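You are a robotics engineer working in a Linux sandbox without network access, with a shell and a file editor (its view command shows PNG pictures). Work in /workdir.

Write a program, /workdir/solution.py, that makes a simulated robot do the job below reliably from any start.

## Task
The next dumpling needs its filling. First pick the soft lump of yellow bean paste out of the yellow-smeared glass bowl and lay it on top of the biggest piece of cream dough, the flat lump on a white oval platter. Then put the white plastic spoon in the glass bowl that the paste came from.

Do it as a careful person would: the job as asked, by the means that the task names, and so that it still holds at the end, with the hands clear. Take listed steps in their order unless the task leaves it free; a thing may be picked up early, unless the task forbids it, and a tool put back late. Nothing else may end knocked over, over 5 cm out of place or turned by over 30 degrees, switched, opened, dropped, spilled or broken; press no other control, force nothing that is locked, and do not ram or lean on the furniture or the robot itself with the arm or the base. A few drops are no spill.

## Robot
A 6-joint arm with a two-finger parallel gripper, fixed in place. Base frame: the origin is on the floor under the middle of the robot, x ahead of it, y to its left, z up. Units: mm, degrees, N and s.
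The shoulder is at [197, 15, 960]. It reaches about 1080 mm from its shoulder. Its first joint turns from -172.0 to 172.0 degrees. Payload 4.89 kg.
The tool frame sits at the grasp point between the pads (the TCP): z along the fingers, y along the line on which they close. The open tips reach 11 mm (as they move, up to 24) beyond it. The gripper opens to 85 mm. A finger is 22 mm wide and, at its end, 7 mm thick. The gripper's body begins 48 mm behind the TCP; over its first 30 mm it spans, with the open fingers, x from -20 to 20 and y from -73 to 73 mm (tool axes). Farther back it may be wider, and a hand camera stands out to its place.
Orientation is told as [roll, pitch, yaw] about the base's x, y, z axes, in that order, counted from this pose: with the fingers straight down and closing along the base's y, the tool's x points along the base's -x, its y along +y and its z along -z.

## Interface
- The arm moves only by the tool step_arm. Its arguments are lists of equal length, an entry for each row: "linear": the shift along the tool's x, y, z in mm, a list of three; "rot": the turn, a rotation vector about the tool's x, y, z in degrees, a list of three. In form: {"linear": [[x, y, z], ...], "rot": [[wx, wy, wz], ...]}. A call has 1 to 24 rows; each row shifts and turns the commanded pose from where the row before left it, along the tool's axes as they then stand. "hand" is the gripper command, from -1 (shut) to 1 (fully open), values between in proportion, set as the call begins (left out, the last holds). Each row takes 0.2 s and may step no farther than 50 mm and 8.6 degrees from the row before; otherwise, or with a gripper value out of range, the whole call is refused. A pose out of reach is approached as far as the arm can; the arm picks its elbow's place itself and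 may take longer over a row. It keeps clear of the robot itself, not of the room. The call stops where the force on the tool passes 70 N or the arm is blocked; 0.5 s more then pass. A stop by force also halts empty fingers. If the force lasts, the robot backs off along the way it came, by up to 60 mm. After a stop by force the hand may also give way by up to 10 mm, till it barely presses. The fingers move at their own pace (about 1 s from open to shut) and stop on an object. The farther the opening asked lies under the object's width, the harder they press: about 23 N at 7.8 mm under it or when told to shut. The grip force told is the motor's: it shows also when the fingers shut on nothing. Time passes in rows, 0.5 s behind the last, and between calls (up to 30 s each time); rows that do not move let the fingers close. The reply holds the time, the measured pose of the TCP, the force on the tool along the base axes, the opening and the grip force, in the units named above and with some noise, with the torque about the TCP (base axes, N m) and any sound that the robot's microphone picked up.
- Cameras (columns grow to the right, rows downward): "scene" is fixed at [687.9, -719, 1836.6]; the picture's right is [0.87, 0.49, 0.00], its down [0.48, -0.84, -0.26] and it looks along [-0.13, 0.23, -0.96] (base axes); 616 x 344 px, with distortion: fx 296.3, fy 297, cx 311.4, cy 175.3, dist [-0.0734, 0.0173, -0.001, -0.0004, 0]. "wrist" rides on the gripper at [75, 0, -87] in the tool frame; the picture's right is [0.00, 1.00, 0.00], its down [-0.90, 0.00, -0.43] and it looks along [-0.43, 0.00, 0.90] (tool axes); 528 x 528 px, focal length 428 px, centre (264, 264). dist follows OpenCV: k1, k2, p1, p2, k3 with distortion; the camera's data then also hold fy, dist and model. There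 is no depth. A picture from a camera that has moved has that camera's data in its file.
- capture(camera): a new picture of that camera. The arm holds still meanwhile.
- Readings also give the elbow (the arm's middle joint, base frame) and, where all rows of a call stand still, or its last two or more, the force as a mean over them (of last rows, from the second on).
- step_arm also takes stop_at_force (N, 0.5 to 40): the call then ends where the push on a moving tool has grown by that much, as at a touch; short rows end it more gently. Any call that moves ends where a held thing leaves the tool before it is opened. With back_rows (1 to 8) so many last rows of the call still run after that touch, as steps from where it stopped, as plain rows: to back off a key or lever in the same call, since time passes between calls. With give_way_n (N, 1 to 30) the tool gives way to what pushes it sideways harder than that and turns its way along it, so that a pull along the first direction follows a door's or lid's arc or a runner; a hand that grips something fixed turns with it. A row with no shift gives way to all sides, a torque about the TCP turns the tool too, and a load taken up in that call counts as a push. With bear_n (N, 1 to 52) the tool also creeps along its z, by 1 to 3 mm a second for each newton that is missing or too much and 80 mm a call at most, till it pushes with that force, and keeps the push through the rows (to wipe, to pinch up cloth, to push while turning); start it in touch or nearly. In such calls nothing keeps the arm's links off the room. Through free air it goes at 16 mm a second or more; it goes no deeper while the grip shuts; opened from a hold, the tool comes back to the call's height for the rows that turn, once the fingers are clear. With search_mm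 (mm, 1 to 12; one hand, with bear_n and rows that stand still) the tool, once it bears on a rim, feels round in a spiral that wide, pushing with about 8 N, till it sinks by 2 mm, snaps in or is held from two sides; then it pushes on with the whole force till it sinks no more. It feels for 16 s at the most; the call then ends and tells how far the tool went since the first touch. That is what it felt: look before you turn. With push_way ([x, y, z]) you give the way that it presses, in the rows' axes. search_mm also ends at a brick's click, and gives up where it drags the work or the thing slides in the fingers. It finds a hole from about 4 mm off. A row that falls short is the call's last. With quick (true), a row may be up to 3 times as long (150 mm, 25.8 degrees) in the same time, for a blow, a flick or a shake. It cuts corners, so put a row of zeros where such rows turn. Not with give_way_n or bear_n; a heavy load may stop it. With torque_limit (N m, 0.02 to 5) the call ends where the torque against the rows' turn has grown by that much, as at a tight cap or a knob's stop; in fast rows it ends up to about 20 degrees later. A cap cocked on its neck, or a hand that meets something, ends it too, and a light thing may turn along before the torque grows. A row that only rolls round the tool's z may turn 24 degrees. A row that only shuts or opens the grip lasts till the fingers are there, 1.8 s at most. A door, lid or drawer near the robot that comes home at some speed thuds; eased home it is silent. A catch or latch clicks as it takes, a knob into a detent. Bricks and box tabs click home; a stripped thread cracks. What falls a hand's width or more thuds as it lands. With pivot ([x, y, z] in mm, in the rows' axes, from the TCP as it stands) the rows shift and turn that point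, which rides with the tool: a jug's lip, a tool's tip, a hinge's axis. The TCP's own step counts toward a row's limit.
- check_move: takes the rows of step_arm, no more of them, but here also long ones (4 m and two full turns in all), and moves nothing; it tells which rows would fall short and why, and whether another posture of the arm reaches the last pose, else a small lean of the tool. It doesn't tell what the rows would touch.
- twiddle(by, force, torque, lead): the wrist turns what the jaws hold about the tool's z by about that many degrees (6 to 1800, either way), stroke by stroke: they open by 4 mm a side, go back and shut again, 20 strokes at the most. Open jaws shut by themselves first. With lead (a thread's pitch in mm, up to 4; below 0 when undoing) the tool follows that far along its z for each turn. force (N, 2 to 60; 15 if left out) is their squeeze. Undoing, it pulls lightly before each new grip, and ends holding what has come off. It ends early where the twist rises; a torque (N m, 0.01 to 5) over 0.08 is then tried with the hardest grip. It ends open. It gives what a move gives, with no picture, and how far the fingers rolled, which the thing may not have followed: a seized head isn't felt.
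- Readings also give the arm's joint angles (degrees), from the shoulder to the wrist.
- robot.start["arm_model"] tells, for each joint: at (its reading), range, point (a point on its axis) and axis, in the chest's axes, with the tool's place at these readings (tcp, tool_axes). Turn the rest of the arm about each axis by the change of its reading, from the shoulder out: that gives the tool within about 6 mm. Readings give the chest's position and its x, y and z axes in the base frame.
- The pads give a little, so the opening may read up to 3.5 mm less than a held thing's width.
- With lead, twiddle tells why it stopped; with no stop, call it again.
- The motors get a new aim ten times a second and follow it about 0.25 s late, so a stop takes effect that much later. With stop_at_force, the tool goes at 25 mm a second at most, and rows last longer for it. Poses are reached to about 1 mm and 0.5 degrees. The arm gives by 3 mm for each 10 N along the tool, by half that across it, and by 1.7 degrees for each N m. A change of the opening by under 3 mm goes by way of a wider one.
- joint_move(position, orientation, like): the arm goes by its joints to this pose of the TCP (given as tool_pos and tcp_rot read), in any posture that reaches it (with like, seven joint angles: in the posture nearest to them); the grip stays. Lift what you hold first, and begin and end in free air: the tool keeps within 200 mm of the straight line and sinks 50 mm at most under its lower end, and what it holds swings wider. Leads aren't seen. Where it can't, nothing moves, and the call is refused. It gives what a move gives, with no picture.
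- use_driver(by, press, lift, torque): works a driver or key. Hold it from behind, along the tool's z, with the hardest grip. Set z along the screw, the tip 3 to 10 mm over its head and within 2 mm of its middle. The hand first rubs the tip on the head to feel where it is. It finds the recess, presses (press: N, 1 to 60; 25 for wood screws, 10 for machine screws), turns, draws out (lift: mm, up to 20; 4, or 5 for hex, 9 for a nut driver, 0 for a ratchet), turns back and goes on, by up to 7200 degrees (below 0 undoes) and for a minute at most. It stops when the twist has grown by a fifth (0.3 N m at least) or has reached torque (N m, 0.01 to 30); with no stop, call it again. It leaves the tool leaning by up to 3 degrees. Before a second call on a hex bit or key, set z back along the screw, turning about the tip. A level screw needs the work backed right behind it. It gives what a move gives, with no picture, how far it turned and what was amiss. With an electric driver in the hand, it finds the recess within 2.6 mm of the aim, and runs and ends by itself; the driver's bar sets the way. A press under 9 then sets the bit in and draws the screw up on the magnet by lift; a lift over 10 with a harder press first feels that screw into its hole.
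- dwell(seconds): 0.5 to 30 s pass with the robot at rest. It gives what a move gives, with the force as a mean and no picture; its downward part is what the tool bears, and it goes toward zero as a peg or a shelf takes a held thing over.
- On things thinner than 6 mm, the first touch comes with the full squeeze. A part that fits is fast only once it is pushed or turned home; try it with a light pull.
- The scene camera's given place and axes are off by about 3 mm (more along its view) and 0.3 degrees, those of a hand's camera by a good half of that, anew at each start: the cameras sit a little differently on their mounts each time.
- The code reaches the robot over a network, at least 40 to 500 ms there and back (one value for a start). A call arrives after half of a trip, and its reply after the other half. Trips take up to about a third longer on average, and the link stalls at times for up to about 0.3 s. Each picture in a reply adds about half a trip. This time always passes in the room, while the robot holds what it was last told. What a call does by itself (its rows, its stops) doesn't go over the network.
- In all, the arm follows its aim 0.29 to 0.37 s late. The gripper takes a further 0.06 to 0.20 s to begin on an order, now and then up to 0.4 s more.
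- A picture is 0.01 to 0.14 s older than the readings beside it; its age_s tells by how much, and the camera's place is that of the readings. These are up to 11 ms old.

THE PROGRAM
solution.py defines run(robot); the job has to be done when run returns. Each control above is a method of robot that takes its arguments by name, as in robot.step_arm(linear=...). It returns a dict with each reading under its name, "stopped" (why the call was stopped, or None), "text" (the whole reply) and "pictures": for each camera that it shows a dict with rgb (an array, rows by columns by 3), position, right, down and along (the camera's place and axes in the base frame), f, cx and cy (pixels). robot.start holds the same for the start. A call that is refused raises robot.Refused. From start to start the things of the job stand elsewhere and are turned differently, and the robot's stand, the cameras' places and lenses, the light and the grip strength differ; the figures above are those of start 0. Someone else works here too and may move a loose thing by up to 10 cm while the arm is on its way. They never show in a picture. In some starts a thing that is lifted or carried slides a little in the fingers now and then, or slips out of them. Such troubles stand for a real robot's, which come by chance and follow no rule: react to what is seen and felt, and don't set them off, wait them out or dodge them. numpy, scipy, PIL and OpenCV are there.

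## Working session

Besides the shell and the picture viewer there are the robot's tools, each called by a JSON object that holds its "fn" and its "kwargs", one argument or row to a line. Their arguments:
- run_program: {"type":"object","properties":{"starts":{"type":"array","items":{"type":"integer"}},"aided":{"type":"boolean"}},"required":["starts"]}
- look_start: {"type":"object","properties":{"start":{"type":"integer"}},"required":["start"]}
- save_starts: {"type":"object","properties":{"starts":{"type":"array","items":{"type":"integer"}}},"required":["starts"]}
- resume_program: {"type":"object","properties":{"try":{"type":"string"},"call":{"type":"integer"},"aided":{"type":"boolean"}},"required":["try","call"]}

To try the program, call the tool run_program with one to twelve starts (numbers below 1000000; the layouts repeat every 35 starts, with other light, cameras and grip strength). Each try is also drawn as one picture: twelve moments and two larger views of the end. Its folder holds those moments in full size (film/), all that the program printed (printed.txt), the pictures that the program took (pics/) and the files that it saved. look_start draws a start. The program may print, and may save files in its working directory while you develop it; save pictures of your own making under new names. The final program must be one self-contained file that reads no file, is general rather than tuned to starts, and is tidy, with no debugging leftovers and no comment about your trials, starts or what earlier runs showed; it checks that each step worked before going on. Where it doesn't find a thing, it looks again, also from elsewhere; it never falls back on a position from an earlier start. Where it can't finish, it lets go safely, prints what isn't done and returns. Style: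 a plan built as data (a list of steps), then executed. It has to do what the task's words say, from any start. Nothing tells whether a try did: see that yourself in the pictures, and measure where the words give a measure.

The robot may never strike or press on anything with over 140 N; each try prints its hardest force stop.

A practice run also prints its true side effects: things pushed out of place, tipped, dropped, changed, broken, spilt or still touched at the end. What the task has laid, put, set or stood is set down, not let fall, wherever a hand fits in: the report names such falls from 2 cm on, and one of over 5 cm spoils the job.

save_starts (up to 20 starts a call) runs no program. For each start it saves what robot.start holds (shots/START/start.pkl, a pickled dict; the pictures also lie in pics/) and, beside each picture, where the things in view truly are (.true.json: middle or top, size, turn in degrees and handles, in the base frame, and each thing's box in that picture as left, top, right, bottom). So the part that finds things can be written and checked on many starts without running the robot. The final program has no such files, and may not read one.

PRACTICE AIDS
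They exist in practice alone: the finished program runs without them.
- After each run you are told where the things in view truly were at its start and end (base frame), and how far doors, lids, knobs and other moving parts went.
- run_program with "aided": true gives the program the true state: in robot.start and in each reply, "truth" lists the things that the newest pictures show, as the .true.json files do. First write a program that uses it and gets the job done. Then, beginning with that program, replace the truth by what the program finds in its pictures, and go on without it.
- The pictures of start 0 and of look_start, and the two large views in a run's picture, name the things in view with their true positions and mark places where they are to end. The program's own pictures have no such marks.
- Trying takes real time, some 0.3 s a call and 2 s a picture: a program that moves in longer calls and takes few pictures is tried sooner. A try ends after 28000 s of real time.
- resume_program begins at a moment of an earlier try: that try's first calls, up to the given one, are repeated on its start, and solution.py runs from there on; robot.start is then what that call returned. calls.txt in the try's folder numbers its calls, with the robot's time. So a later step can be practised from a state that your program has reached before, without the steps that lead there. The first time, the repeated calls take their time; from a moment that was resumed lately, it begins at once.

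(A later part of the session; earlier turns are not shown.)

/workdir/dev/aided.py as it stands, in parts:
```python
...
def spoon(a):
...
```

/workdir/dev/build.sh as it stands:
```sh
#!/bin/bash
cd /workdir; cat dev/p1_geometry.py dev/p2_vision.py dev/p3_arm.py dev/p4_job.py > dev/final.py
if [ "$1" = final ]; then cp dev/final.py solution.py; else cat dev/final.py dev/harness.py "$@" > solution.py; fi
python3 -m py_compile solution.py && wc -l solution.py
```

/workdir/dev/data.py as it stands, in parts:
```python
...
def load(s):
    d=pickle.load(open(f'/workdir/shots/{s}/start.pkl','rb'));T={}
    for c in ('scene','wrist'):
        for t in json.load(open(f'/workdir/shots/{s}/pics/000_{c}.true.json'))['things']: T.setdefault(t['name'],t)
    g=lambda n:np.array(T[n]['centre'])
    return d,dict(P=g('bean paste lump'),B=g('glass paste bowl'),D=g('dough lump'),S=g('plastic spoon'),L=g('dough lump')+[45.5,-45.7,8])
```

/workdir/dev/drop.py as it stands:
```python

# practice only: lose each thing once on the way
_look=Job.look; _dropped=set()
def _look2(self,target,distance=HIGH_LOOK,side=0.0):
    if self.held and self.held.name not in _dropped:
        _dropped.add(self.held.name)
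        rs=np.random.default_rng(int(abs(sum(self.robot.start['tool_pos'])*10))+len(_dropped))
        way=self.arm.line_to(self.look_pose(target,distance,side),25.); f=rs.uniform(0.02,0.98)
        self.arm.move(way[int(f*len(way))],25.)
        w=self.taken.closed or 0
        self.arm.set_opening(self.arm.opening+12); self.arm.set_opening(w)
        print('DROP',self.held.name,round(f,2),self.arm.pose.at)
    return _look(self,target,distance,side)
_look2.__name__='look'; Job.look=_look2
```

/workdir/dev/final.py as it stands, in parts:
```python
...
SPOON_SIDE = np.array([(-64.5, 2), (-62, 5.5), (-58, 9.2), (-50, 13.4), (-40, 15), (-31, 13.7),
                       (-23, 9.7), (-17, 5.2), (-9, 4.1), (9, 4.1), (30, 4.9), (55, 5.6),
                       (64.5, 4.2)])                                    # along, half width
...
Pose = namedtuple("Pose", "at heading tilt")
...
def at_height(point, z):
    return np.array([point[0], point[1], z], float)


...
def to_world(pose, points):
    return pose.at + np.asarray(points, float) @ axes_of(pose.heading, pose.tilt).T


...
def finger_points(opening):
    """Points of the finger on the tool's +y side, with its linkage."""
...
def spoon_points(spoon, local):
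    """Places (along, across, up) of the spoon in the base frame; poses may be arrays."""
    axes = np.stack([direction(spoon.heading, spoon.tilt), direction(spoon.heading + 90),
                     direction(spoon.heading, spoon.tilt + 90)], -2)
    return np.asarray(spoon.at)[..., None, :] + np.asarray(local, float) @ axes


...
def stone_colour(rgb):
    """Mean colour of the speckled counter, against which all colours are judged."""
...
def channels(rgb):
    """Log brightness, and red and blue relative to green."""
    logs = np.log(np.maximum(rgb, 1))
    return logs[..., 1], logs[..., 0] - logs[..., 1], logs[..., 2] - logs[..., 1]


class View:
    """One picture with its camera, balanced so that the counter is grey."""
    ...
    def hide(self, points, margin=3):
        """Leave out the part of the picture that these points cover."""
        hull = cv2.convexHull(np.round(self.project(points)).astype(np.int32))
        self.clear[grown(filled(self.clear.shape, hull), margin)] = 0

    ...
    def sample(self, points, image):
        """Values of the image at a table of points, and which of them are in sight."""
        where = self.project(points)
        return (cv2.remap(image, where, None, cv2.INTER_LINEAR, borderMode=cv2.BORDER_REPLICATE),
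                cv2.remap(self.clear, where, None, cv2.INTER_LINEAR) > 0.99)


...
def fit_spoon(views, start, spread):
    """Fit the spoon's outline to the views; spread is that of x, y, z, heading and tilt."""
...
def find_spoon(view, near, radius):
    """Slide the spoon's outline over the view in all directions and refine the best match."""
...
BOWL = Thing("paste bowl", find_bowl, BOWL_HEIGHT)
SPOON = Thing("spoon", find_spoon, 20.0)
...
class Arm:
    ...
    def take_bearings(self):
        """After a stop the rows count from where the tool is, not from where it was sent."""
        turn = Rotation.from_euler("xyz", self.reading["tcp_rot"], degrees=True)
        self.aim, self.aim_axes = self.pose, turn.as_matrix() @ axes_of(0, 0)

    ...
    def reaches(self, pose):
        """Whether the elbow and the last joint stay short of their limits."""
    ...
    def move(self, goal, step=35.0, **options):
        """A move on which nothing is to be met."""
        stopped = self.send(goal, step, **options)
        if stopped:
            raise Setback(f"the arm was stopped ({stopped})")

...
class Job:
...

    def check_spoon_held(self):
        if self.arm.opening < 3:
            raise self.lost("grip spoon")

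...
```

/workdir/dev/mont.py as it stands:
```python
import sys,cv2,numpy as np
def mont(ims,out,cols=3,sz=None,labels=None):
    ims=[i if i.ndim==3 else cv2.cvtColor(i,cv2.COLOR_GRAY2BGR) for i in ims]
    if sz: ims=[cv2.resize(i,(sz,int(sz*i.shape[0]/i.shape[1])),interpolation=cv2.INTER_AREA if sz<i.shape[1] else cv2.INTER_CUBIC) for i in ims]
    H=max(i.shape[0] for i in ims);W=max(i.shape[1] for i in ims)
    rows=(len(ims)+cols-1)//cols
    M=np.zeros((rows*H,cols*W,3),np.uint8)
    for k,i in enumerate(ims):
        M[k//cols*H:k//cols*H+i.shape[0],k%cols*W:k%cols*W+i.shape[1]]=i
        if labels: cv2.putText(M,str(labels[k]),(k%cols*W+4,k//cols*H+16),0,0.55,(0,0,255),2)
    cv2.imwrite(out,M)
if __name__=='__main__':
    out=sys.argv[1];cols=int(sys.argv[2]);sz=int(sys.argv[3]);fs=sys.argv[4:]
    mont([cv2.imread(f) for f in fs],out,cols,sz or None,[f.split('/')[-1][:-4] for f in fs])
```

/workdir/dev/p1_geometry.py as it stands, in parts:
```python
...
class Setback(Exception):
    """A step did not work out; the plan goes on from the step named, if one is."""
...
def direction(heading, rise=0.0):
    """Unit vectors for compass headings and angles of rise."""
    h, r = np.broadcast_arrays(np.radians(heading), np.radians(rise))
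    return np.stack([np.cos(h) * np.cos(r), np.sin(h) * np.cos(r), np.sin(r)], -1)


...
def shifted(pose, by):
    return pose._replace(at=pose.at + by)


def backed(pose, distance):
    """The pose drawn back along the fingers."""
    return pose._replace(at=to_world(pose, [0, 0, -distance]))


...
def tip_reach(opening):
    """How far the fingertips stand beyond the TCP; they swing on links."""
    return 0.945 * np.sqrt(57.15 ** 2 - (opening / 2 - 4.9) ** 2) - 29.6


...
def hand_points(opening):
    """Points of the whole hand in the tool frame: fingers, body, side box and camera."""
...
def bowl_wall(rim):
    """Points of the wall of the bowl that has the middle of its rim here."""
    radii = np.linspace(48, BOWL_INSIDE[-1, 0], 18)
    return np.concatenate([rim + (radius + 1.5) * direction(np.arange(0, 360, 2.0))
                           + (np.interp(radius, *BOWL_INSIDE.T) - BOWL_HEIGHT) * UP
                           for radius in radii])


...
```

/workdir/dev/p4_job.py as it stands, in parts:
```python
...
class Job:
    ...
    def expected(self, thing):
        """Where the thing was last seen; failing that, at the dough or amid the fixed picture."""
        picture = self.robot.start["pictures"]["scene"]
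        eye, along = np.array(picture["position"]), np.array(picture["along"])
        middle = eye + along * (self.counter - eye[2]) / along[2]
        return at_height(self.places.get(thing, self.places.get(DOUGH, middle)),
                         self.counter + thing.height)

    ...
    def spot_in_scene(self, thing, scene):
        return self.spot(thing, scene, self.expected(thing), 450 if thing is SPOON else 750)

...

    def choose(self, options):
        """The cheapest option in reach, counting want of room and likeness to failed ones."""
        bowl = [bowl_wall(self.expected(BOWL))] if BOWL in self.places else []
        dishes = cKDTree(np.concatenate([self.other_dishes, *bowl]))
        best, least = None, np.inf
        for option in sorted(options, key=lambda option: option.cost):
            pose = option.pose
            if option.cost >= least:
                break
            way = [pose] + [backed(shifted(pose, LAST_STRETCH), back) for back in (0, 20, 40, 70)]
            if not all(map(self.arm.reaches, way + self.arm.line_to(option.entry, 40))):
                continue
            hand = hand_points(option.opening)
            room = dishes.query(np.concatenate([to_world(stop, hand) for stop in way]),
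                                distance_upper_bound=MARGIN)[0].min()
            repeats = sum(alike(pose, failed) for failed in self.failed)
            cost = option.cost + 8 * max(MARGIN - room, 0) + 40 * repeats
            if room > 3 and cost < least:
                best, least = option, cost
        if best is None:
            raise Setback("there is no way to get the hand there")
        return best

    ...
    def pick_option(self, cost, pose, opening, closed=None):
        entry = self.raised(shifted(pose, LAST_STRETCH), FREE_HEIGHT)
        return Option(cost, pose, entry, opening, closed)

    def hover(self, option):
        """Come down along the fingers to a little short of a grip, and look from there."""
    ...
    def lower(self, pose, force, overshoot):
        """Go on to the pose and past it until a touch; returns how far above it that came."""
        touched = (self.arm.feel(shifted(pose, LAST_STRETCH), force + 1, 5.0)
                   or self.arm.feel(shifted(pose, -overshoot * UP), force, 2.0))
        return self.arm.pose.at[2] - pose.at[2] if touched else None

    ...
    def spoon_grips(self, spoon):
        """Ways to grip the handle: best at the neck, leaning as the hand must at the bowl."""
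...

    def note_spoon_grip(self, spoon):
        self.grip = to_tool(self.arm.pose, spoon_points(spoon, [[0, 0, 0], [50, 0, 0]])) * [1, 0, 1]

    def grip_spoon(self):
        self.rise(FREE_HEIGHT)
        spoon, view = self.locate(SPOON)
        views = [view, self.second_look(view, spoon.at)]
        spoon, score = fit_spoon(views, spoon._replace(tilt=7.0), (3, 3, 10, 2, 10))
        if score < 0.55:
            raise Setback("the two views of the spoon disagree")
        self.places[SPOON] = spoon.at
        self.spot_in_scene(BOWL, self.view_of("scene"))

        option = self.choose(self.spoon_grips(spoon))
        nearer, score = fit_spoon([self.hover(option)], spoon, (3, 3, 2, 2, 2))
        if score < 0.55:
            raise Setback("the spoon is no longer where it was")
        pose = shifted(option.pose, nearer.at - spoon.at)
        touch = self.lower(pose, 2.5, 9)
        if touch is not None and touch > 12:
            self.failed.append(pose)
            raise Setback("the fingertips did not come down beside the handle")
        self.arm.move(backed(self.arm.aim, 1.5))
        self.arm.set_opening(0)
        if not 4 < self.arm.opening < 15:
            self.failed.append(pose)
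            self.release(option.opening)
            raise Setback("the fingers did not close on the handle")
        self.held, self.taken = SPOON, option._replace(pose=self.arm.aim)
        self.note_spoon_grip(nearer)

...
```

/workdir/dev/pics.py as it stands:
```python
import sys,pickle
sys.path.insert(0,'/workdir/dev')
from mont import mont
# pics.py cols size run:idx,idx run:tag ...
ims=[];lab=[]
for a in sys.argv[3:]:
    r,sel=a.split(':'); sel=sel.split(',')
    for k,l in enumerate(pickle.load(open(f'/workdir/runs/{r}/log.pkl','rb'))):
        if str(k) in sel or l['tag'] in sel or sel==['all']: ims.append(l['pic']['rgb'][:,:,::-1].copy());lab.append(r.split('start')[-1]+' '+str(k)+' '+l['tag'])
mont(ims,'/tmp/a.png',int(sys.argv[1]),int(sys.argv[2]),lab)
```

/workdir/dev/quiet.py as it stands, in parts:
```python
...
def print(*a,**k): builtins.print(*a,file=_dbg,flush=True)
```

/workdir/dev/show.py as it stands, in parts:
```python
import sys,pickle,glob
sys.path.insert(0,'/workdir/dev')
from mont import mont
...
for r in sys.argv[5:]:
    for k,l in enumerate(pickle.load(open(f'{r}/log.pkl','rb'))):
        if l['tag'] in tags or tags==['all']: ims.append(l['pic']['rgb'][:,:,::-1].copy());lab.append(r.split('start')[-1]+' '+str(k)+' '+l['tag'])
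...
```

```bash
cd /workdir; sed -n '/DROP spoon/,$p' runs/044_start33/debug.txt | cut -c1-190 | head -60
```

```text
PRINT DROP spoon 0.07 [ 780.9 -313.2  926.1]
73 t=146.8 put_spoon/locate/look/move/send 19 {} [686.9, -720.9, 945.3] [0.0, -15.9, -49.0] w 0.2 35.0 F [-1.1, 0.2, 0.2]  
74 PIC 21 wrist put_spoon/locate/look/view_of
      TRUE plastic spoon [774.0, -317.0, 809.0] 167.0 7
       find_rims [(array([ 692. , -726.3]), 0.145)]
       spot ('paste bowl', array([ 690.5, -724.8,  864.1]), 120, '->', (array([ 692. , -726.3,  864.1]),))
PRINT put spoon: the spoon is not in the hand
75 t=148.6 grip_spoon/rise/move/send 3 {} [685.6, -720.2, 948.7] [0.0, -15.9, -49.0] w 0.2 36.1 F [0.2, 0.0, -1.1]  
76 t=150.4 grip_spoon/locate/look/move/send 5 {} [648.7, -675.8, 1008.2] [-0.1, -9.8, -49.0] w 0.2 35.4 F [0.1, 0.1, 0.3]  
77 PIC 22 wrist grip_spoon/locate/look/view_of
       fit_spoon (1, (array([ 670.8, -690.5,  822.5]), -143.5, 18.8), 0.36)
       spot ('spoon', array([ 686.9, -720.9,  820.1]), 120, '->', None)
78 t=152.7 grip_spoon/locate/search/look/move/send 3 {} [648.7, -675.8, 1008.1] [-0.1, -9.8, -49.0] w 0.2 35.6 F [0.4, 0.3, 0.1]  
79 PIC 23 wrist grip_spoon/locate/search/look/view_of
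       fit_spoon (1, (array([ 670.3, -689.8,  824.1]), -143.9, 19.3), 0.36)
       spot ('spoon', array([ 686.9, -720.9,  820.1]), 150, '->', None)
80 PIC 24 scene grip_spoon/locate/search/view_of
       fit_spoon (1, (array([  346.8, -1015.6,   821.3]), 48.6, -3.1), 0.89)
       spot ('spoon', array([ 686.9, -720.9,  820.1]), 450, '->', (array([  346.8, -1015.6,   821.3]), 48.6, -3.1))
81 t=161.1 grip_spoon/locate/look/move/send 13 {} [320.3, -921.6, 995.6] [-0.2, -21.9, -74.1] w 0.2 35.7 F [-0.4, 0.6, 0.3]  
82 PIC 25 wrist grip_spoon/locate/look/view_of
       fit_spoon (1, (array([  345.2, -1020. ,   819.2]), 52.2, -4.7), 0.68)
       spot ('spoon', array([  346.8, -1015.6,   821.3]), 120, '->', (array([  345.2, -1020. ,   819.2]), 52.2, -4.7))
       find_rims [(array([ 513.7, -985. ]), -0.0), (array([ 302.2, -862. ]), -0.0), (array([ 185.2, -994. ]), -0.0)]
       spot ('paste bowl', array([  345.2, -1020. ,   864.1]), 190, '->', None)
83 t=164.2 grip_spoon/second_look/look/move/send 4 {} [252.1, -945.5, 994.5] [-0.2, -21.9, -74.1] w 0.2 35.4 F [0.4, 0.3, 0.2]  
84 PIC 26 wrist grip_spoon/second_look/look/view_of
       fit_spoon (2, (array([  346.1, -1022.6,   815.8]), 49.2, -8.5), 0.62)
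85 PIC 27 scene grip_spoon/view_of
       find_rims [(array([ 690.5, -724.8]), 0.151), (array([ 956. , -543.3]), -0.0)]
       spot ('paste bowl', array([ 692. , -726.3,  864.1]), 750, '->', (array([ 690.5, -724.8,  864.1]),))
PRINT grip spoon: there is no way to get the hand there
86 t=169.0 grip_spoon/locate/look/move/send 4 {} [320.0, -926.9, 985.3] [-0.1, -21.9, -74.6] w 0.2 35.5 F [0.9, 0.2, 0.9]  
87 PIC 28 wrist grip_spoon/locate/look/view_of
       fit_spoon (1, (array([  345.9, -1021.7,   816.9]), 50.9, -6.2), 0.68)
       spot ('spoon', array([  346.1, -1022.6,   815.8]), 120, '->', (array([  345.9, -1021.7,   816.9]), 50.9, -6.2))
       find_rims [(array([ 512.9, -983.7]), 0.0), (array([ 302.9, -862.2]), -0.0), (array([ 185.9, -992.7]), 0.0)]
       spot ('paste bowl', array([  345.9, -1021.7,   864.1]), 190, '->', None)
88 t=171.9 grip_spoon/second_look/look/move/send 4 {} [253.4, -944.4, 986.3] [-0.1, -22.0, -74.6] w 0.2 35.9 F [0.6, -0.2, -0.5]  
89 PIC 29 wrist grip_spoon/second_look/look/view_of
       fit_spoon (2, (array([  346.8, -1021.5,   816.2]), 49.7, -8.2), 0.6)
90 PIC 30 scene grip_spoon/view_of
       find_rims [(array([ 690.5, -724.8]), 0.151), (array([ 956. , -543.3]), -0.0)]
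       spot ('paste bowl', array([ 690.5, -724.8,  864.1]), 750, '->', (array([ 690.5, -724.8,  864.1]),))
PRINT grip spoon: there is no way to get the hand there
91 t=177.7 grip_spoon/locate/look/move/send 4 {} [321.4, -926.3, 984.4] [-0.1, -21.9, -74.6] w 0.2 35.4 F [-0.6, 0.8, -0.1]  
92 PIC 31 wrist grip_spoon/locate/look/view_of
       fit_spoon (1, (array([  345.8, -1021.4,   817.4]), 51.2, -5.9), 0.67)
       spot ('spoon', array([  346.8, -1021.5,   816.2]), 120, '->', (array([  345.8, -1021.4,   817.4]), 51.2, -5.9))
       find_rims [(array([ 512.8, -983.4]), -0.0), (array([ 302.8, -861.9]), -0.0), (array([ 185.8, -992.4]), 0.0)]
       spot ('paste bowl', array([  345.8, -1021.4,   864.1]), 190, '->', None)
93 t=180.4 grip_spoon/second_look/look/move/send 4 {} [253.4, -946.1, 985.9] [-0.1, -21.9, -74.6] w 0.2 35.1 F [-0.3, -0.6, 1.0]  
94 PIC 32 wrist grip_spoon/second_look/look/view_of
       fit_spoon (2, (array([  347.3, -1023.4,   814.2]), 49.9, -8.0), 0.61)
95 PIC 33 scene grip_spoon/view_of
       find_rims [(array([ 690.5, -724.8]), 0.15), (array([ 956. , -543.3]), -0.0)]
       spot ('paste bowl', array([ 690.5, -724.8,  864.1]), 750, '->', (array([ 690.5, -724.8,  864.1]),))
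PRINT grip spoon: there is no way to get the hand there
96 t=185.6 grip_spoon/locate/look/move/send 4 {} [322.4, -928.8, 982.9] [-0.1, -21.9, -74.6] w 0.2 35.3 F [0.2, 0.0, 0.1]  
97 PIC 34 wrist grip_spoon/locate/look/view_of
```

```bash
cd /workdir; python3 dev/pics.py 3 600 044_start33:24,25,21 044_start10:49,50,51
```

```text
(no output)
```

View /tmp/a.png

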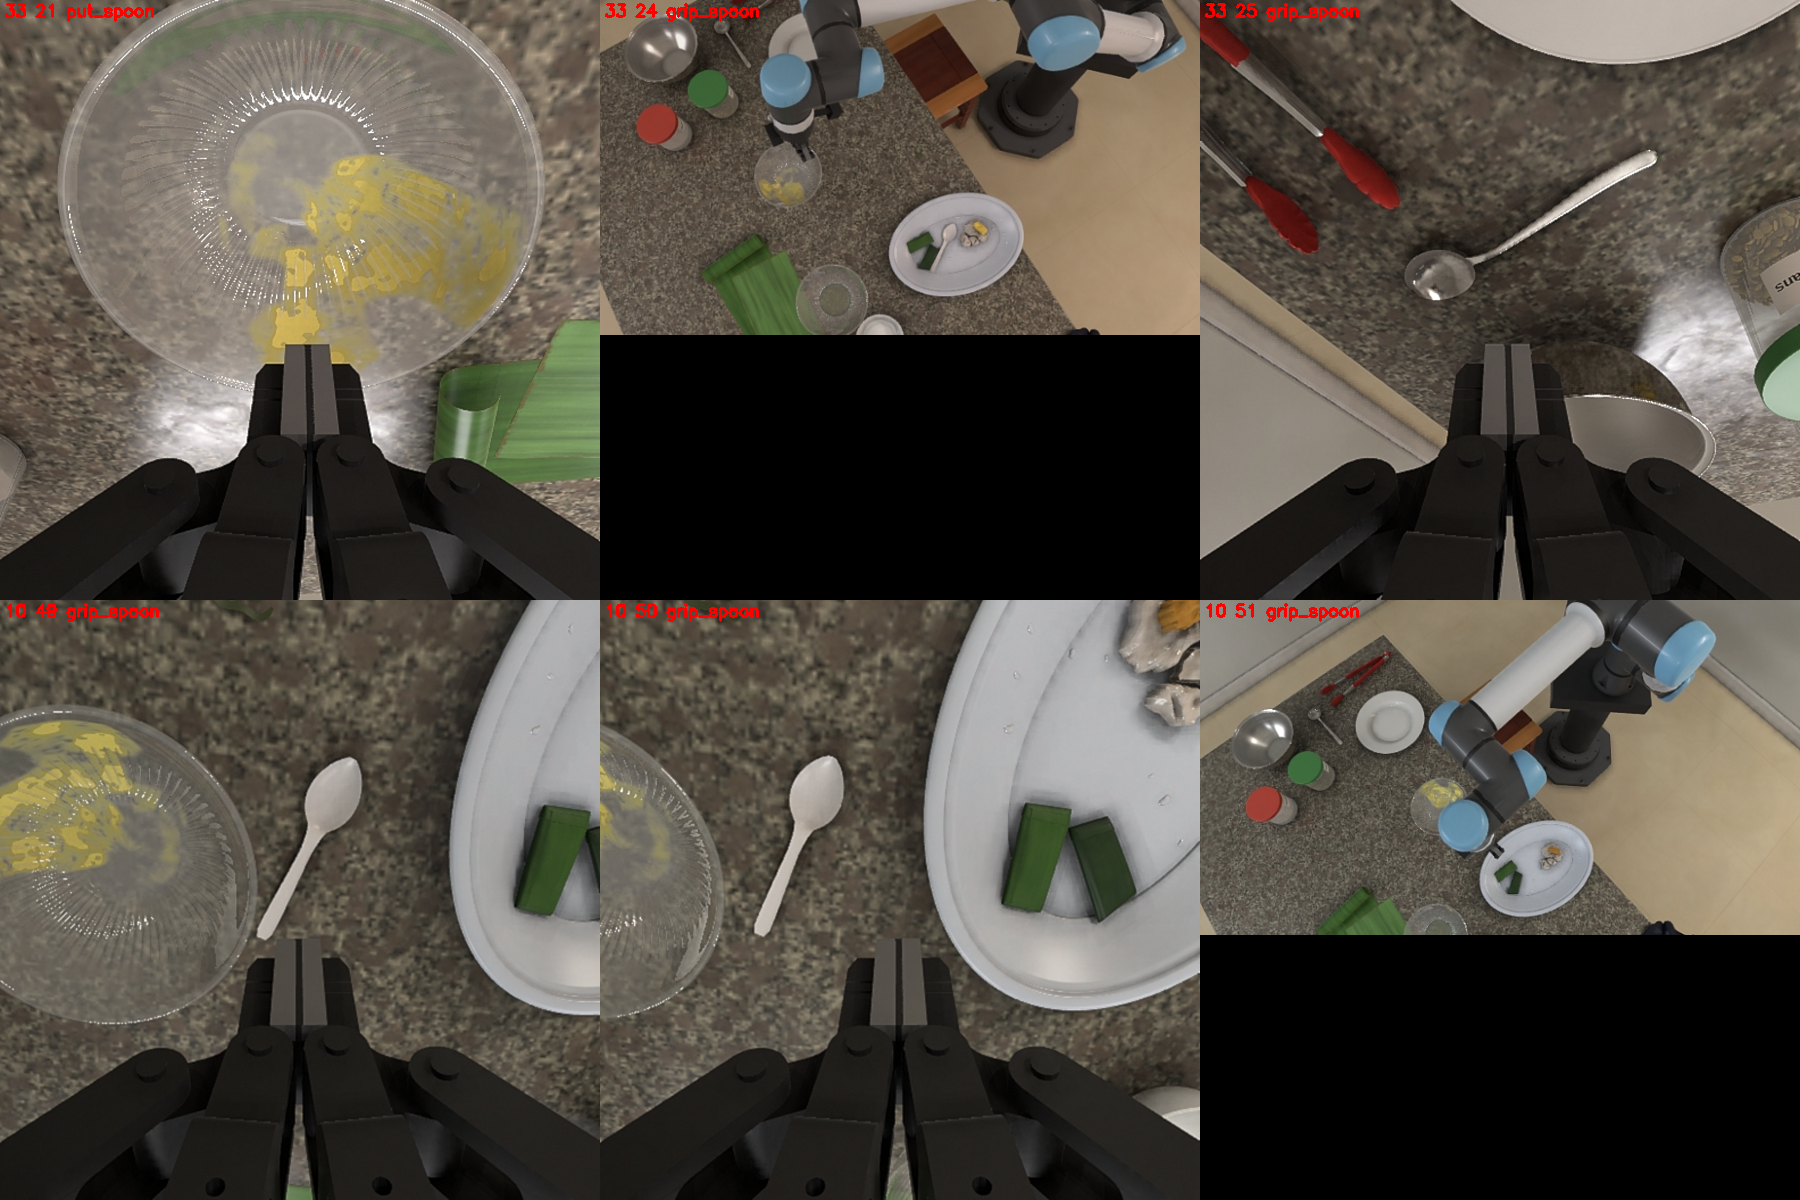

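```bash
cd /workdir; cat > /tmp/t30.py <<'E'
import sys,pickle,glob,numpy as np,cv2
sys.path.insert(0,'/workdir/dev')
from final import *
np.set_printoptions(precision=2,suppress=True,linewidth=200)
inner=np.array([(a,b*(np.interp(a,*SPOON_SIDE.T)-4),-4) for a in np.linspace(-56,-26,9) for b in np.linspace(-1,1,5)])
for r in sorted(glob.glob('/workdir/runs/02[56]_start*'))[::2]+sorted(glob.glob('/workdir/runs/04[04]_start*')):
  try: L=pickle.load(open(r+'/log.pkl','rb'))
  except: continue
  st={}; out=[]; n=0
  for k,l in enumerate(L):
    st.setdefault(l['cam'],stone_colour(l['pic']['rgb'])) if l['cam'] not in st else 0
    if l['tag'] not in('grip_spoon','check_spoon') or 'plastic spoon' not in l['truth']: continue
    n+=1
    if n>10: break
    v=View(l['pic'],st[l['cam']]); t=np.array(l['truth']['plastic spoon']['centre'],float)
    pose=Pose(np.array(l['p'],float),l['rpy'][2],-l['rpy'][1])
    if l['cam']=='wrist':
      for side in (1,-1): v.hide(to_world(pose,finger_points(l['width'])*[1,side,1]))
    if r.endswith('044_start33') and k>=24: t=np.array([346,-1020,815.])
    f=find_spoon(v,at_height(t,820),25)
    if f is None: out.append(l['cam'][0]+'--'); continue
    _,sc=fit_spoon([v],f,(1,1,1,1,1))
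    c,seen=v.sample(spoon_points(f,inner)[None],v.rgb); li=channels(c)[0][seen]
    out.append('%s%.2f/%.2f'%(l['cam'][0],sc,np.subtract(*np.percentile(li,[80,20])) if len(li) else -1))
  print(r[-11:],' '.join(out),flush=True); del L
E
time python3 /tmp/t30.py
```

```text
/025_start1 w0.90/0.23
025_start11 w0.68/0.21
/025_start2 w0.86/0.21
025_start24 w0.83/0.17
025_start45 w0.88/0.18
/025_start8 w0.85/0.19
026_start15 w0.90/0.14
026_start21 w0.87/0.23
026_start23 w0.90/0.16
/026_start9 w0.85/0.24
040_start20 w0.96/0.12 w0.94/0.12 s0.58/0.10 w0.94/0.14 w0.50/0.09 w1.00/0.10 w1.00/0.10 s0.62/0.15 w1.00/0.09 w1.00/0.10
040_start25 w0.95/0.10 w0.93/0.10 s0.85/0.09 w0.92/0.12 w-- w-- s1.00/0.21 w0.88/0.21 w0.69/0.29 s0.68/0.11
040_start28 
040_start29 w0.94/0.13 w0.94/0.13 s0.87/0.11 w0.93/0.14 w-- w-- s0.96/0.09 w0.99/0.12 w0.99/0.14 s0.96/0.10
040_start30 w0.95/0.13 w0.94/0.13 s0.93/0.14 w0.94/0.14 w-- w-- s0.94/0.10 w0.98/0.13 w0.98/0.13 s0.74/0.08
040_start33 
044_start10 w0.93/0.10 w0.94/0.10 s0.91/0.08 w0.92/0.14 w0.91/0.12 w0.99/0.14 w0.99/0.14 s-- w0.99/0.14 w0.99/0.14
044_start25 w0.67/0.08 w0.95/0.09 s0.87/0.09 w0.92/0.12 w-- w-- s1.00/0.13 w0.99/0.15 w0.96/0.14 s0.69/0.09
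044_start28 w0.93/0.11 w0.91/0.10 s0.88/0.10 w0.91/0.14 w0.55/1.35 w-- s1.00/0.08 w0.99/0.08 w0.99/0.08 s--
044_start33 w0.95/0.10 w0.93/0.09 s0.91/0.09 w0.92/0.13 w-- w-- s0.87/0.21 w0.61/0.34 w0.63/0.41 s0.86/0.23
real	0m58.703s
user	0m54.430s
sys	0m4.157s
```

```bash
cd /workdir; for f in runs/0[0-4]*_start*/debug.txt; do grep -h "fit_spoon (2," $f | sed 's/.*, \([0-9.-]*\))$/\1/' | tr '\n' ' ' | sed "s|^|$(echo $f | cut -d/ -f2) |"; echo; done | grep -v '^$' | awk '{printf "%s; ", $0} NR%4==0{print ""}' | cut -c1-330
```

```text
013_start12 0.92 0.93 0.92 0.93 0.92 0.93 ; 013_start16 0.91 0.91 0.91 0.9 0.9 0.91 ; 014_start0 0.93 ; 014_start12 0.92 ; 
014_start16 0.9 ; 016_start10 0.94 ; 016_start11 0.92 ; 016_start14 0.94 ; 
016_start19 0.92 ; 016_start2 0.91 ; 016_start20 0.94 ; 016_start24 0.93 0.77 ; 
016_start44 0.93 ; 016_start45 0.93 ; 016_start49 0.94 ; 016_start7 0.9 ; 
016_start8 0.93 ; 024_start4 0.94 ; 025_start1 0.94 ; 025_start10 0.94 ; 
025_start11 0.92 ; 025_start14 0.94 ; 025_start2 0.93 ; 025_start20 0.95 ; 
025_start24 0.94 ; 025_start44 0.92 ; 025_start45 0.93 ; 025_start5 0.94 ; 
025_start8 0.94 ; 026_start13 0.92 ; 026_start15 0.92 ; 026_start17 0.91 ; 
026_start21 0.94 ; 026_start22 0.93 ; 026_start23 0.93 ; 026_start6 0.93 ; 
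026_start9 0.92 ; 027_start25 0.93 0.63 0.58 0.63 0.64 0.49 0.46 0.63 0.44 ; 027_start26 0.93 0.94 0.73 ; 027_start30 0.93 ; 
027_start31 0.91 0.98 ; 040_start20 0.94 1.0 1.0 1.0 1.0 1.0 1.0 1.0 1.0 ; 040_start25 0.93 0.79 0.79 0.78 0.79 0.78 ; 040_start29 0.93 0.99 ; 
040_start30 0.93 0.97 0.97 0.97 0.97 0.96 ; 044_start10 0.94 0.99 0.99 0.99 0.99 1.0 0.99 0.99 0.99 ; 044_start25 0.71 0.98 ; 044_start28 0.91 0.98 ; 
044_start33 0.93 0.62 0.6 0.61 0.63 0.62 0.63 0.62 0.61 ; 
```

```bash
cd /workdir; python3 - <<'E'
import json,glob,numpy as np
D=[]
for s in range(35):
    f=glob.glob(f'shots/{s}/**/*scene*.true.json',recursive=True)
    T=json.load(open(f[0])); T=T if isinstance(T,list) else T.get('things',T)
    d={t['name']:np.array(t['centre'] if 'centre' in t else t['middle'])[:2] for t in T}
    if 'soup spoon' in d: D.append((round(np.linalg.norm(d['soup spoon']-d['glass paste bowl'])),round(np.linalg.norm(d['plastic spoon']-d['dough lump'])),s))
print(sorted(D)[:8], max(x[1] for x in D))
E
grep -n "fit_spoon\|TRUE plastic\|PIC.*grip_spoon" runs/044_start25/debug.txt | cut -c1-170 | head -12; grep -n "fit_spoon\|TRUE plastic" runs/027_start25/debug.txt | cut -c1-170 | head -24
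```

```text
3:      TRUE plastic spoon [859.0, -298.0, 823.0] -174.0 14
17:       fit_spoon (1, (array([ 860.9, -296.3,  821.2]), 7.3, 8.6), 0.85)
169:95 PIC 26 wrist grip_spoon/locate/look/view_of
170:       fit_spoon (1, (array([ 859.6, -297.2,  826.5]), 4.9, 17.4), 0.72)
175:97 PIC 27 wrist grip_spoon/second_look/look/view_of
176:       fit_spoon (2, (array([ 859.6, -297.1,  827.3]), 4.8, 16.3), 0.71)
177:98 PIC 28 scene grip_spoon/view_of
184:102 PIC 29 wrist grip_spoon/hover/view_of
185:       fit_spoon (1, (array([ 860. , -297.1,  825.6]), 4.3, 15.5), 0.96)
199:      TRUE plastic spoon [796.0, -507.0, 802.0] 161.0 6
205:116 PIC 31 wrist grip_spoon/locate/look/view_of
206:       fit_spoon (1, (array([ 706.4, -804.9,  826.2]), 133.1, 8.6), 0.4)
3:      TRUE plastic spoon [859.0, -298.0, 823.0] -174.0 14
17:       fit_spoon (1, (array([ 860.7, -296.6,  821.8]), 7.3, 8.4), 0.85)
118:       fit_spoon (1, (array([ 861.1, -298.4,  818.8]), 4.4, 4.6), 0.95)
124:       fit_spoon (2, (array([ 859.9, -297.6,  825.4]), 5.5, 12.0), 0.93)
133:       fit_spoon (1, (array([ 859.4, -297.2,  825.4]), 6.1, 13.3), 0.93)
147:      TRUE plastic spoon [797.0, -484.0, 802.0] 163.0 6
154:       fit_spoon (1, (array([ 708.5, -802.7,  825.8]), 138.4, 10.2), 0.38)
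158:       fit_spoon (1, (array([ 709. , -800.3,  829.8]), 137.1, 12.4), 0.37)
161:       fit_spoon (1, (array([ 794.3, -485. ,  819.3]), -16.0, -4.2), 0.99)
165:       fit_spoon (1, (array([ 797.9, -485. ,  800.2]), -15.9, 0.6), 0.93)
171:       fit_spoon (2, (array([ 797.2, -484.8,  803.8]), -15.9, -0.7), 0.63)
178:       fit_spoon (1, (array([ 798.1, -485.6,  795.6]), -15.7, 5.2), 0.92)
184:       fit_spoon (2, (array([ 797.9, -485.7,  799.4]), -15.3, 2.6), 0.58)
191:       fit_spoon (1, (array([ 798.3, -485.2,  796.7]), -15.8, 1.3), 0.93)
197:       fit_spoon (2, (array([ 797.1, -484.9,  803.6]), -16.2, -0.9), 0.63)
204:       fit_spoon (1, (array([ 797.9, -484.8,  798. ]), -15.8, 1.8), 0.94)
210:       fit_spoon (2, (array([ 797.4, -485.1,  802.4]), -16.0, -1.1), 0.64)
217:       fit_spoon (1, (array([ 798.1, -485. ,  797.6]), -15.7, 4.7), 0.94)
223:       fit_spoon (2, (array([ 797.8, -485.6,  799.2]), -15.3, 2.9), 0.49)
227:       fit_spoon (1, (array([ 799.2, -486.2,  791.7]), -15.1, 3.7), 0.9)
233:       fit_spoon (2, (array([ 798.8, -486.1,  797.8]), -14.9, 4.2), 0.46)
237:       fit_spoon (1, (array([ 798.6, -485.9,  792.1]), -15.8, 3.9), 0.9)
243:       fit_spoon (2, (array([ 796.9, -484.5,  804. ]), -16.3, -1.7), 0.63)
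252:       fit_spoon (1, (array([ 797.1, -483.6,  804.1]), -16.8, -2.0), 1.0)Traceback (most recent call last):
  File "<stdin>", line 8, in <module>
ValueError: max() iterable argument is empty
```

```bash
cd /workdir; cat dev/data.py; python3 dev/pics.py 3 560 044_start25:26,27,29; python3 - <<'E'
import pickle
L=pickle.load(open('/workdir/runs/044_start25/log.pkl','rb'))
E
```

```text
import pickle,json,os,numpy as np
def starts(): return sorted(int(s) for s in os.listdir('/workdir/shots'))
def load(s):
    d=pickle.load(open(f'/workdir/shots/{s}/start.pkl','rb'));T={}
    for c in ('scene','wrist'):
        for t in json.load(open(f'/workdir/shots/{s}/pics/000_{c}.true.json'))['things']: T.setdefault(t['name'],t)
    g=lambda n:np.array(T[n]['centre'])
    return d,dict(P=g('bean paste lump'),B=g('glass paste bowl'),D=g('dough lump'),S=g('plastic spoon'),L=g('dough lump')+[45.5,-45.7,8])
```

View /tmp/a.png

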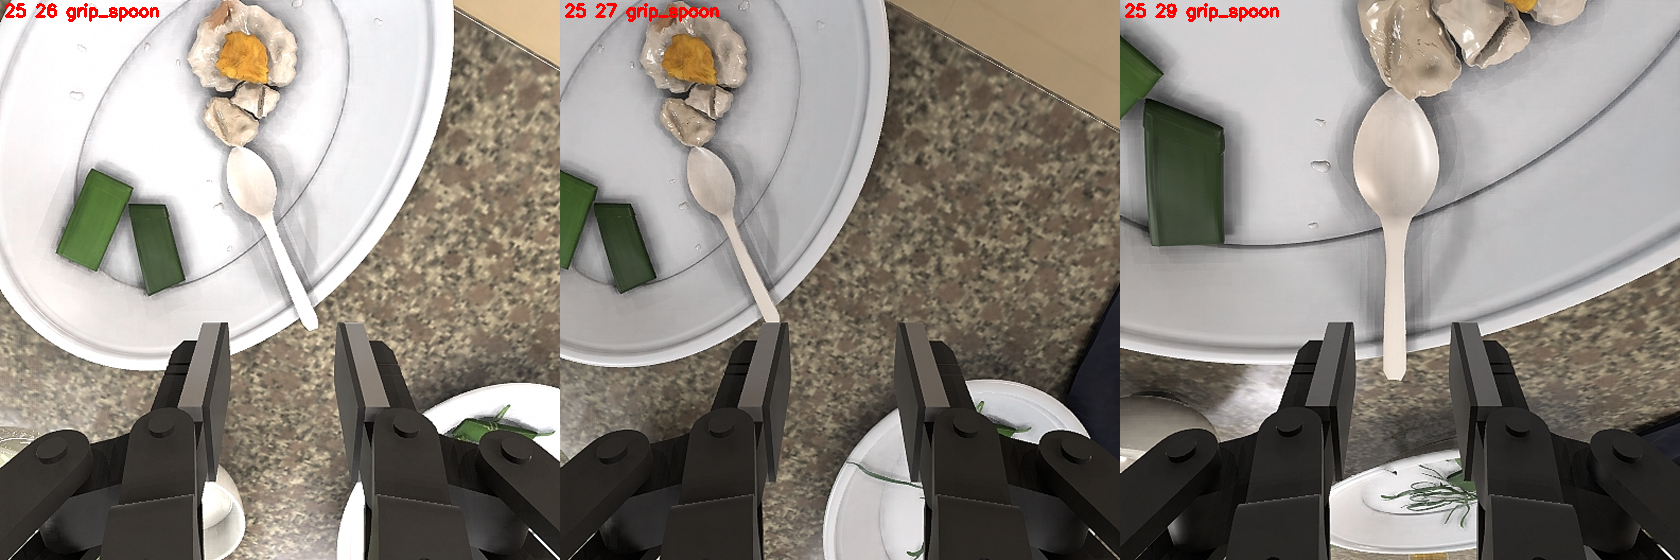

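```bash
cd /workdir; python3 - <<'E'
import sys; sys.path.insert(0,'dev')
from data import *
D=[]
for s in range(35):
    d,T=load(s); steel=T['D'][:2]+[-355,-766]
    D.append((round(np.linalg.norm(steel-T['B'][:2])),round(np.linalg.norm(T['S'][:2]-T['D'][:2])),s))
print(sorted(D)[:8], max(x[1] for x in D))
def sub(path, a, b):
    s=open(path).read(); assert s.count(a)==1,(path,a,s.count(a)); open(path,'w').write(s.replace(a,b))
p='dev/p4_job.py'
sub(p,'450 if thing is SPOON else 750','260 if thing is SPOON else 750')
sub(p,'''    def choose(self, options):
        """The cheapest option in reach, counting want of room and likeness to failed ones."""
        bowl = [bowl_wall(self.expected(BOWL))] if BOWL in self.places else []
        dishes = cKDTree(np.concatenate([self.other_dishes, *bowl]))
        best, least = None, np.inf
''','''    def dishes(self):
        bowl = [bowl_wall(self.expected(BOWL))] if BOWL in self.places else []
        return cKDTree(np.concatenate([self.other_dishes, *bowl]))

    def choose(self, options, dearest=np.inf):
        """The cheapest option in reach, counting want of room and likeness to failed ones."""
        dishes = self.dishes()
        best, least = None, dearest
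''')
sub(p,'''    def note_spoon_grip(self''','''    def spoon_presses(self, spoon):
        """Ways to set the shut fingertips on the spoon, best in its head."""
        for along, heading, tilt in product((-40, 0, 50), range(0, 360, 20), range(-35, 36, 7)):
            pose = Pose(spoon_points(spoon, [[along, 0, 0]])[0], heading, tilt)
            yield self.pick_option(0.5 * abs(tilt) + 0.1 * along, backed(pose, tip_reach(0)), 0.0)

    def slide_spoon(self, spoon):
        """Slide the spoon, under the fingertips, to where the hand has most room."""
        option = self.choose(self.spoon_presses(spoon))
        self.hover(option)
        self.lower(option.pose, 2.0, 12)
        start, dishes = self.arm.aim, self.dishes()
        hand = to_world(start, hand_points(0))

        def room(pull):
            return self.arm.reaches(shifted(start, pull)) * sum(
                dishes.query(hand + share * pull)[0].min() for share in (0.25, 0.5, 1))

        pull = max(55 * direction(np.arange(0, 360, 15)), key=room)
        self.places[SPOON] = spoon.at + pull
        self.arm.move(shifted(start, pull), 5.0, bear_n=3.0)
        self.arm.take_bearings()

    def note_spoon_grip(self''')
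sub(p,'''        option = self.choose(self.spoon_grips(spoon))
''','''        try:
            option = self.choose(self.spoon_grips(spoon), dearest=65)
        except Setback as no_room:
            self.slide_spoon(spoon)
            raise Setback("the spoon lay too near a dish to be gripped") from no_room
''')
sub('dev/drop.py',"""self.arm.pose.at)
""","""self.arm.pose.at); self.arm.take_bearings()
        raise Setback('forced')
""")
E
dev/build.sh dev/drop.py; grep -n "DROP spoon" -A3 runs/044_start10/debug.txt runs/040_start20/debug.txt runs/040_start25/debug.txt | cut -c1-170
```

```text
[(392, 113, 22), (393, 113, 9), (396, 113, 2), (398, 113, 21), (405, 114, 13), (409, 113, 4), (410, 114, 29), (416, 113, 6)] 114
1141 solution.py
runs/044_start10/debug.txt:181:PRINT DROP spoon 0.66 [ 649.6 -445.4  933.3]
runs/044_start10/debug.txt-182-104 t=187.6 put_spoon/locate/look/move/send 7 {} [588.4, -551.8, 939.1] [0.1, 4.7, -46.6] w 0.0 28.0 F [-0.1, 0.0, -0.2]  
runs/044_start10/debug.txt-183-105 PIC 26 wrist put_spoon/locate/look/view_of
runs/044_start10/debug.txt-184-      TRUE plastic spoon [644.0, -456.0, 802.0] 116.0 6
--
runs/040_start20/debug.txt:141:PRINT DROP spoon 0.78 [ 706.1 -560.4  935.4]
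runs/040_start20/debug.txt-142-77 t=149.0 put_spoon/locate/look/move/send 5 {} [680.4, -632.8, 939.2] [0.2, -0.9, -45.4] w 0.0 33.8 F [-0.4, -0.1, -0.4]  
runs/040_start20/debug.txt-143-78 PIC 21 wrist put_spoon/locate/look/view_of
runs/040_start20/debug.txt-144-      TRUE plastic spoon [728.0, -537.0, 802.0] 128.0 6
--
runs/040_start25/debug.txt:137:PRINT DROP spoon 0.43 [ 780.8 -480.6  929.9]
runs/040_start25/debug.txt-138-73 t=135.2 put_spoon/locate/look/move/send 11 {} [719.6, -685.0, 944.4] [0.0, -19.2, -46.1] w 0.0 21.7 F [0.0, -0.6, -0.5]  
runs/040_start25/debug.txt-139-74 PIC 21 wrist put_spoon/locate/look/view_of
runs/040_start25/debug.txt-140-      TRUE plastic spoon [802.0, -491.0, 802.0] 161.0 6
```

{"fn": "run_program", "kwargs": {
  "starts": [10,20,33],
  "aided": true
}}

```text
start 10: the program ran to its end; ended at 318 s after 176 calls; force stops 0; side effects: none; picture: runs/045_start10/film.png
truly, at the start (base frame, mm): bean paste lump middle [671.0, -489.0, 805.0]; dough lump middle [677.0, -207.0, 810.0]; plastic spoon middle [788.0, -227.0, 823.0], turned -174.0 degrees; glass paste bowl middle [575.0, -539.0, 832.0], turned 18.0 degrees; leaf shred middle [512.0, -388.0, 801.0]; leaf shred middle [518.0, -397.0, 801.0]
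truly, at the end (base frame, mm): bean paste lump middle [672.0, -199.0, 822.0]; dough lump middle [677.0, -207.0, 810.0]; plastic spoon middle [577.0, -541.0, 831.0], turned 133.0 degrees; glass paste bowl middle [574.0, -539.0, 832.0], turned 19.0 degrees; dough piece middle [706.0, -209.0, 811.0]; dough piece middle [714.0, -228.0, 811.0]; oval platter middle [723.0, -252.0, 818.0], turned -150.0 degrees; untied leaf parcel middle [771.0, -309.0, 810.0]; untied leaf parcel middle [739.0, -339.0, 811.0]; rice bowl middle [978.0, -381.0, 826.0], turned -135.0 degrees
truly, parts that move: top island drawer unit drawer slides from 0 (shut) to 475 (open) mm: 0 at the start, 0 to 0 on the way, 0 at the end
DROP bean paste 0.62 [ 693.9 -301.7  892.6]
lay paste: forced
lay paste: the bean paste is not in the hand
check paste: the paste does not lie on the dough
lay paste: the bean paste is not in the hand
check paste: the paste does not lie on the dough
lay paste: the bean paste is not in the hand
check paste: the paste does not lie on the dough
DROP spoon 0.66 [ 652.8 -444.7  935.4]
put spoon: forced
put spoon: the spoon is not in the hand
grip spoon: the spoon lay too near a dish to be gripped
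lift spoon: the arm was stopped (stopped in row 7: the held thing left the tool; the commanded pose is now the measured one)
lift spoon: the spoon is not in the hand
Done: the paste lies on the dough and the spoon in the paste bowl.

start 20: the program ran to its end; ended at 321 s after 177 calls; force stops 0; side effects: spoon was dropped, not set down; plastic spoon was let fall 9 cm into its place; picture: runs/045_start20/film.png
truly, at the start (base frame, mm): bean paste lump middle [706.0, -525.0, 805.0]; dough lump middle [712.0, -242.0, 810.0]; plastic spoon middle [824.0, -263.0, 823.0], turned -174.0 degrees; glass paste bowl middle [670.0, -621.0, 832.0], turned -136.0 degrees; dough piece middle [741.0, -245.0, 811.0]; dough piece middle [749.0, -263.0, 811.0]; oval platter middle [758.0, -288.0, 818.0], turned -151.0 degrees
truly, at the end (base frame, mm): bean paste lump middle [714.0, -241.0, 820.0]; dough lump middle [712.0, -242.0, 810.0]; plastic spoon middle [696.0, -563.0, 802.0], turned 126.0 degrees; glass paste bowl middle [670.0, -621.0, 832.0], turned -136.0 degrees; tongs middle [170.0, -927.0, 815.0], turned -43.0 degrees; soup spoon middle [341.0, -1018.0, 809.0], turned -130.0 degrees; dinner plate middle [332.0, -785.0, 812.0], turned -135.0 degrees; bean tub lid middle [534.0, -979.0, 897.0], turned -135.0 degrees; bean tub middle [534.0, -979.0, 850.0], turned -135.0 degrees; steel mixing bowl middle [445.0, -1153.0, 845.0], turned -135.0 degrees; starch tub lid middle [651.0, -1075.0, 897.0], turned -135.0 degrees; starch tub middle [651.0, -1075.0, 850.0], turned -135.0 degrees
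truly, parts that move: top island drawer unit drawer slides from 0 (shut) to 475 (open) mm: 0 at the start, 0 to 0 on the way, 0 at the end
DROP bean paste 0.86 [ 736.  -269.   889.8]
lay paste: forced
lay paste: the bean paste is not in the hand
check paste: the paste does not lie on the dough
DROP spoon 0.78 [ 704.2 -561.7  936.5]
put spoon: forced
put spoon: the spoon is not in the hand
grip spoon: the spoon cannot be seen clearly
grip spoon: the arm fell short of its aim
grip spoon: the two views of the spoon disagree
grip spoon: the two views of the spoon disagree
grip spoon: the spoon lay too near a dish to be gripped
grip spoon: the spoon lay too near a dish to be gripped
grip spoon: the two views of the spoon disagree
grip spoon: the arm fell short of its aim
Not done: grip the spoon; lift it; put it in the paste bowl; see that it lies there; see that the paste has stayed on the dough

start 33: the program ran to its end; ended at 220 s after 116 calls; force stops 1, the hardest at 70 N; side effects: none; picture: runs/045_start33/film.png
truly, at the start (base frame, mm): bean paste lump middle [706.0, -524.0, 805.0]; dough lump middle [712.0, -242.0, 810.0]; plastic spoon middle [824.0, -263.0, 823.0], turned -174.0 degrees; glass paste bowl middle [691.0, -727.0, 832.0], turned -173.0 degrees; dough piece middle [741.0, -245.0, 811.0]; dough piece middle [749.0, -263.0, 811.0]; oval platter middle [758.0, -288.0, 818.0], turned -150.0 degrees
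truly, at the end (base frame, mm): bean paste lump middle [710.0, -237.0, 822.0]; dough lump middle [712.0, -242.0, 810.0]; plastic spoon middle [699.0, -734.0, 831.0], turned 131.0 degrees; glass paste bowl middle [691.0, -728.0, 832.0], turned -173.0 degrees; dough piece middle [741.0, -245.0, 811.0]; dough piece middle [749.0, -263.0, 811.0]; oval platter middle [758.0, -287.0, 818.0], turned -150.0 degrees; untied leaf parcel middle [808.0, -336.0, 810.0]; untied leaf parcel middle [775.0, -374.0, 811.0]; rice bowl middle [1013.0, -417.0, 826.0], turned -135.0 degrees; glass oil bowl middle [956.0, -544.0, 832.0], turned -135.0 degrees
truly, parts that move: top island drawer unit drawer slides from 0 (shut) to 475 (open) mm: 0 at the start, 0 to 0 on the way, 0 at the end
DROP bean paste 0.8 [ 731.4 -295.1  890.7]
lay paste: forced
lay paste: the bean paste is not in the hand
check paste: the paste does not lie on the dough
DROP spoon 0.07 [ 783.5 -314.2  925.3]
put spoon: forced
put spoon: the spoon is not in the hand
lift spoon: the arm was stopped (stopped in row 2: the force on the tool passed its limit at 70 N (the readings are from after the stop); the commanded pose is now the measured one)
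lift spoon: the spoon is not in the hand
Done: the paste lies on the dough and the spoon in the paste bowl.
```

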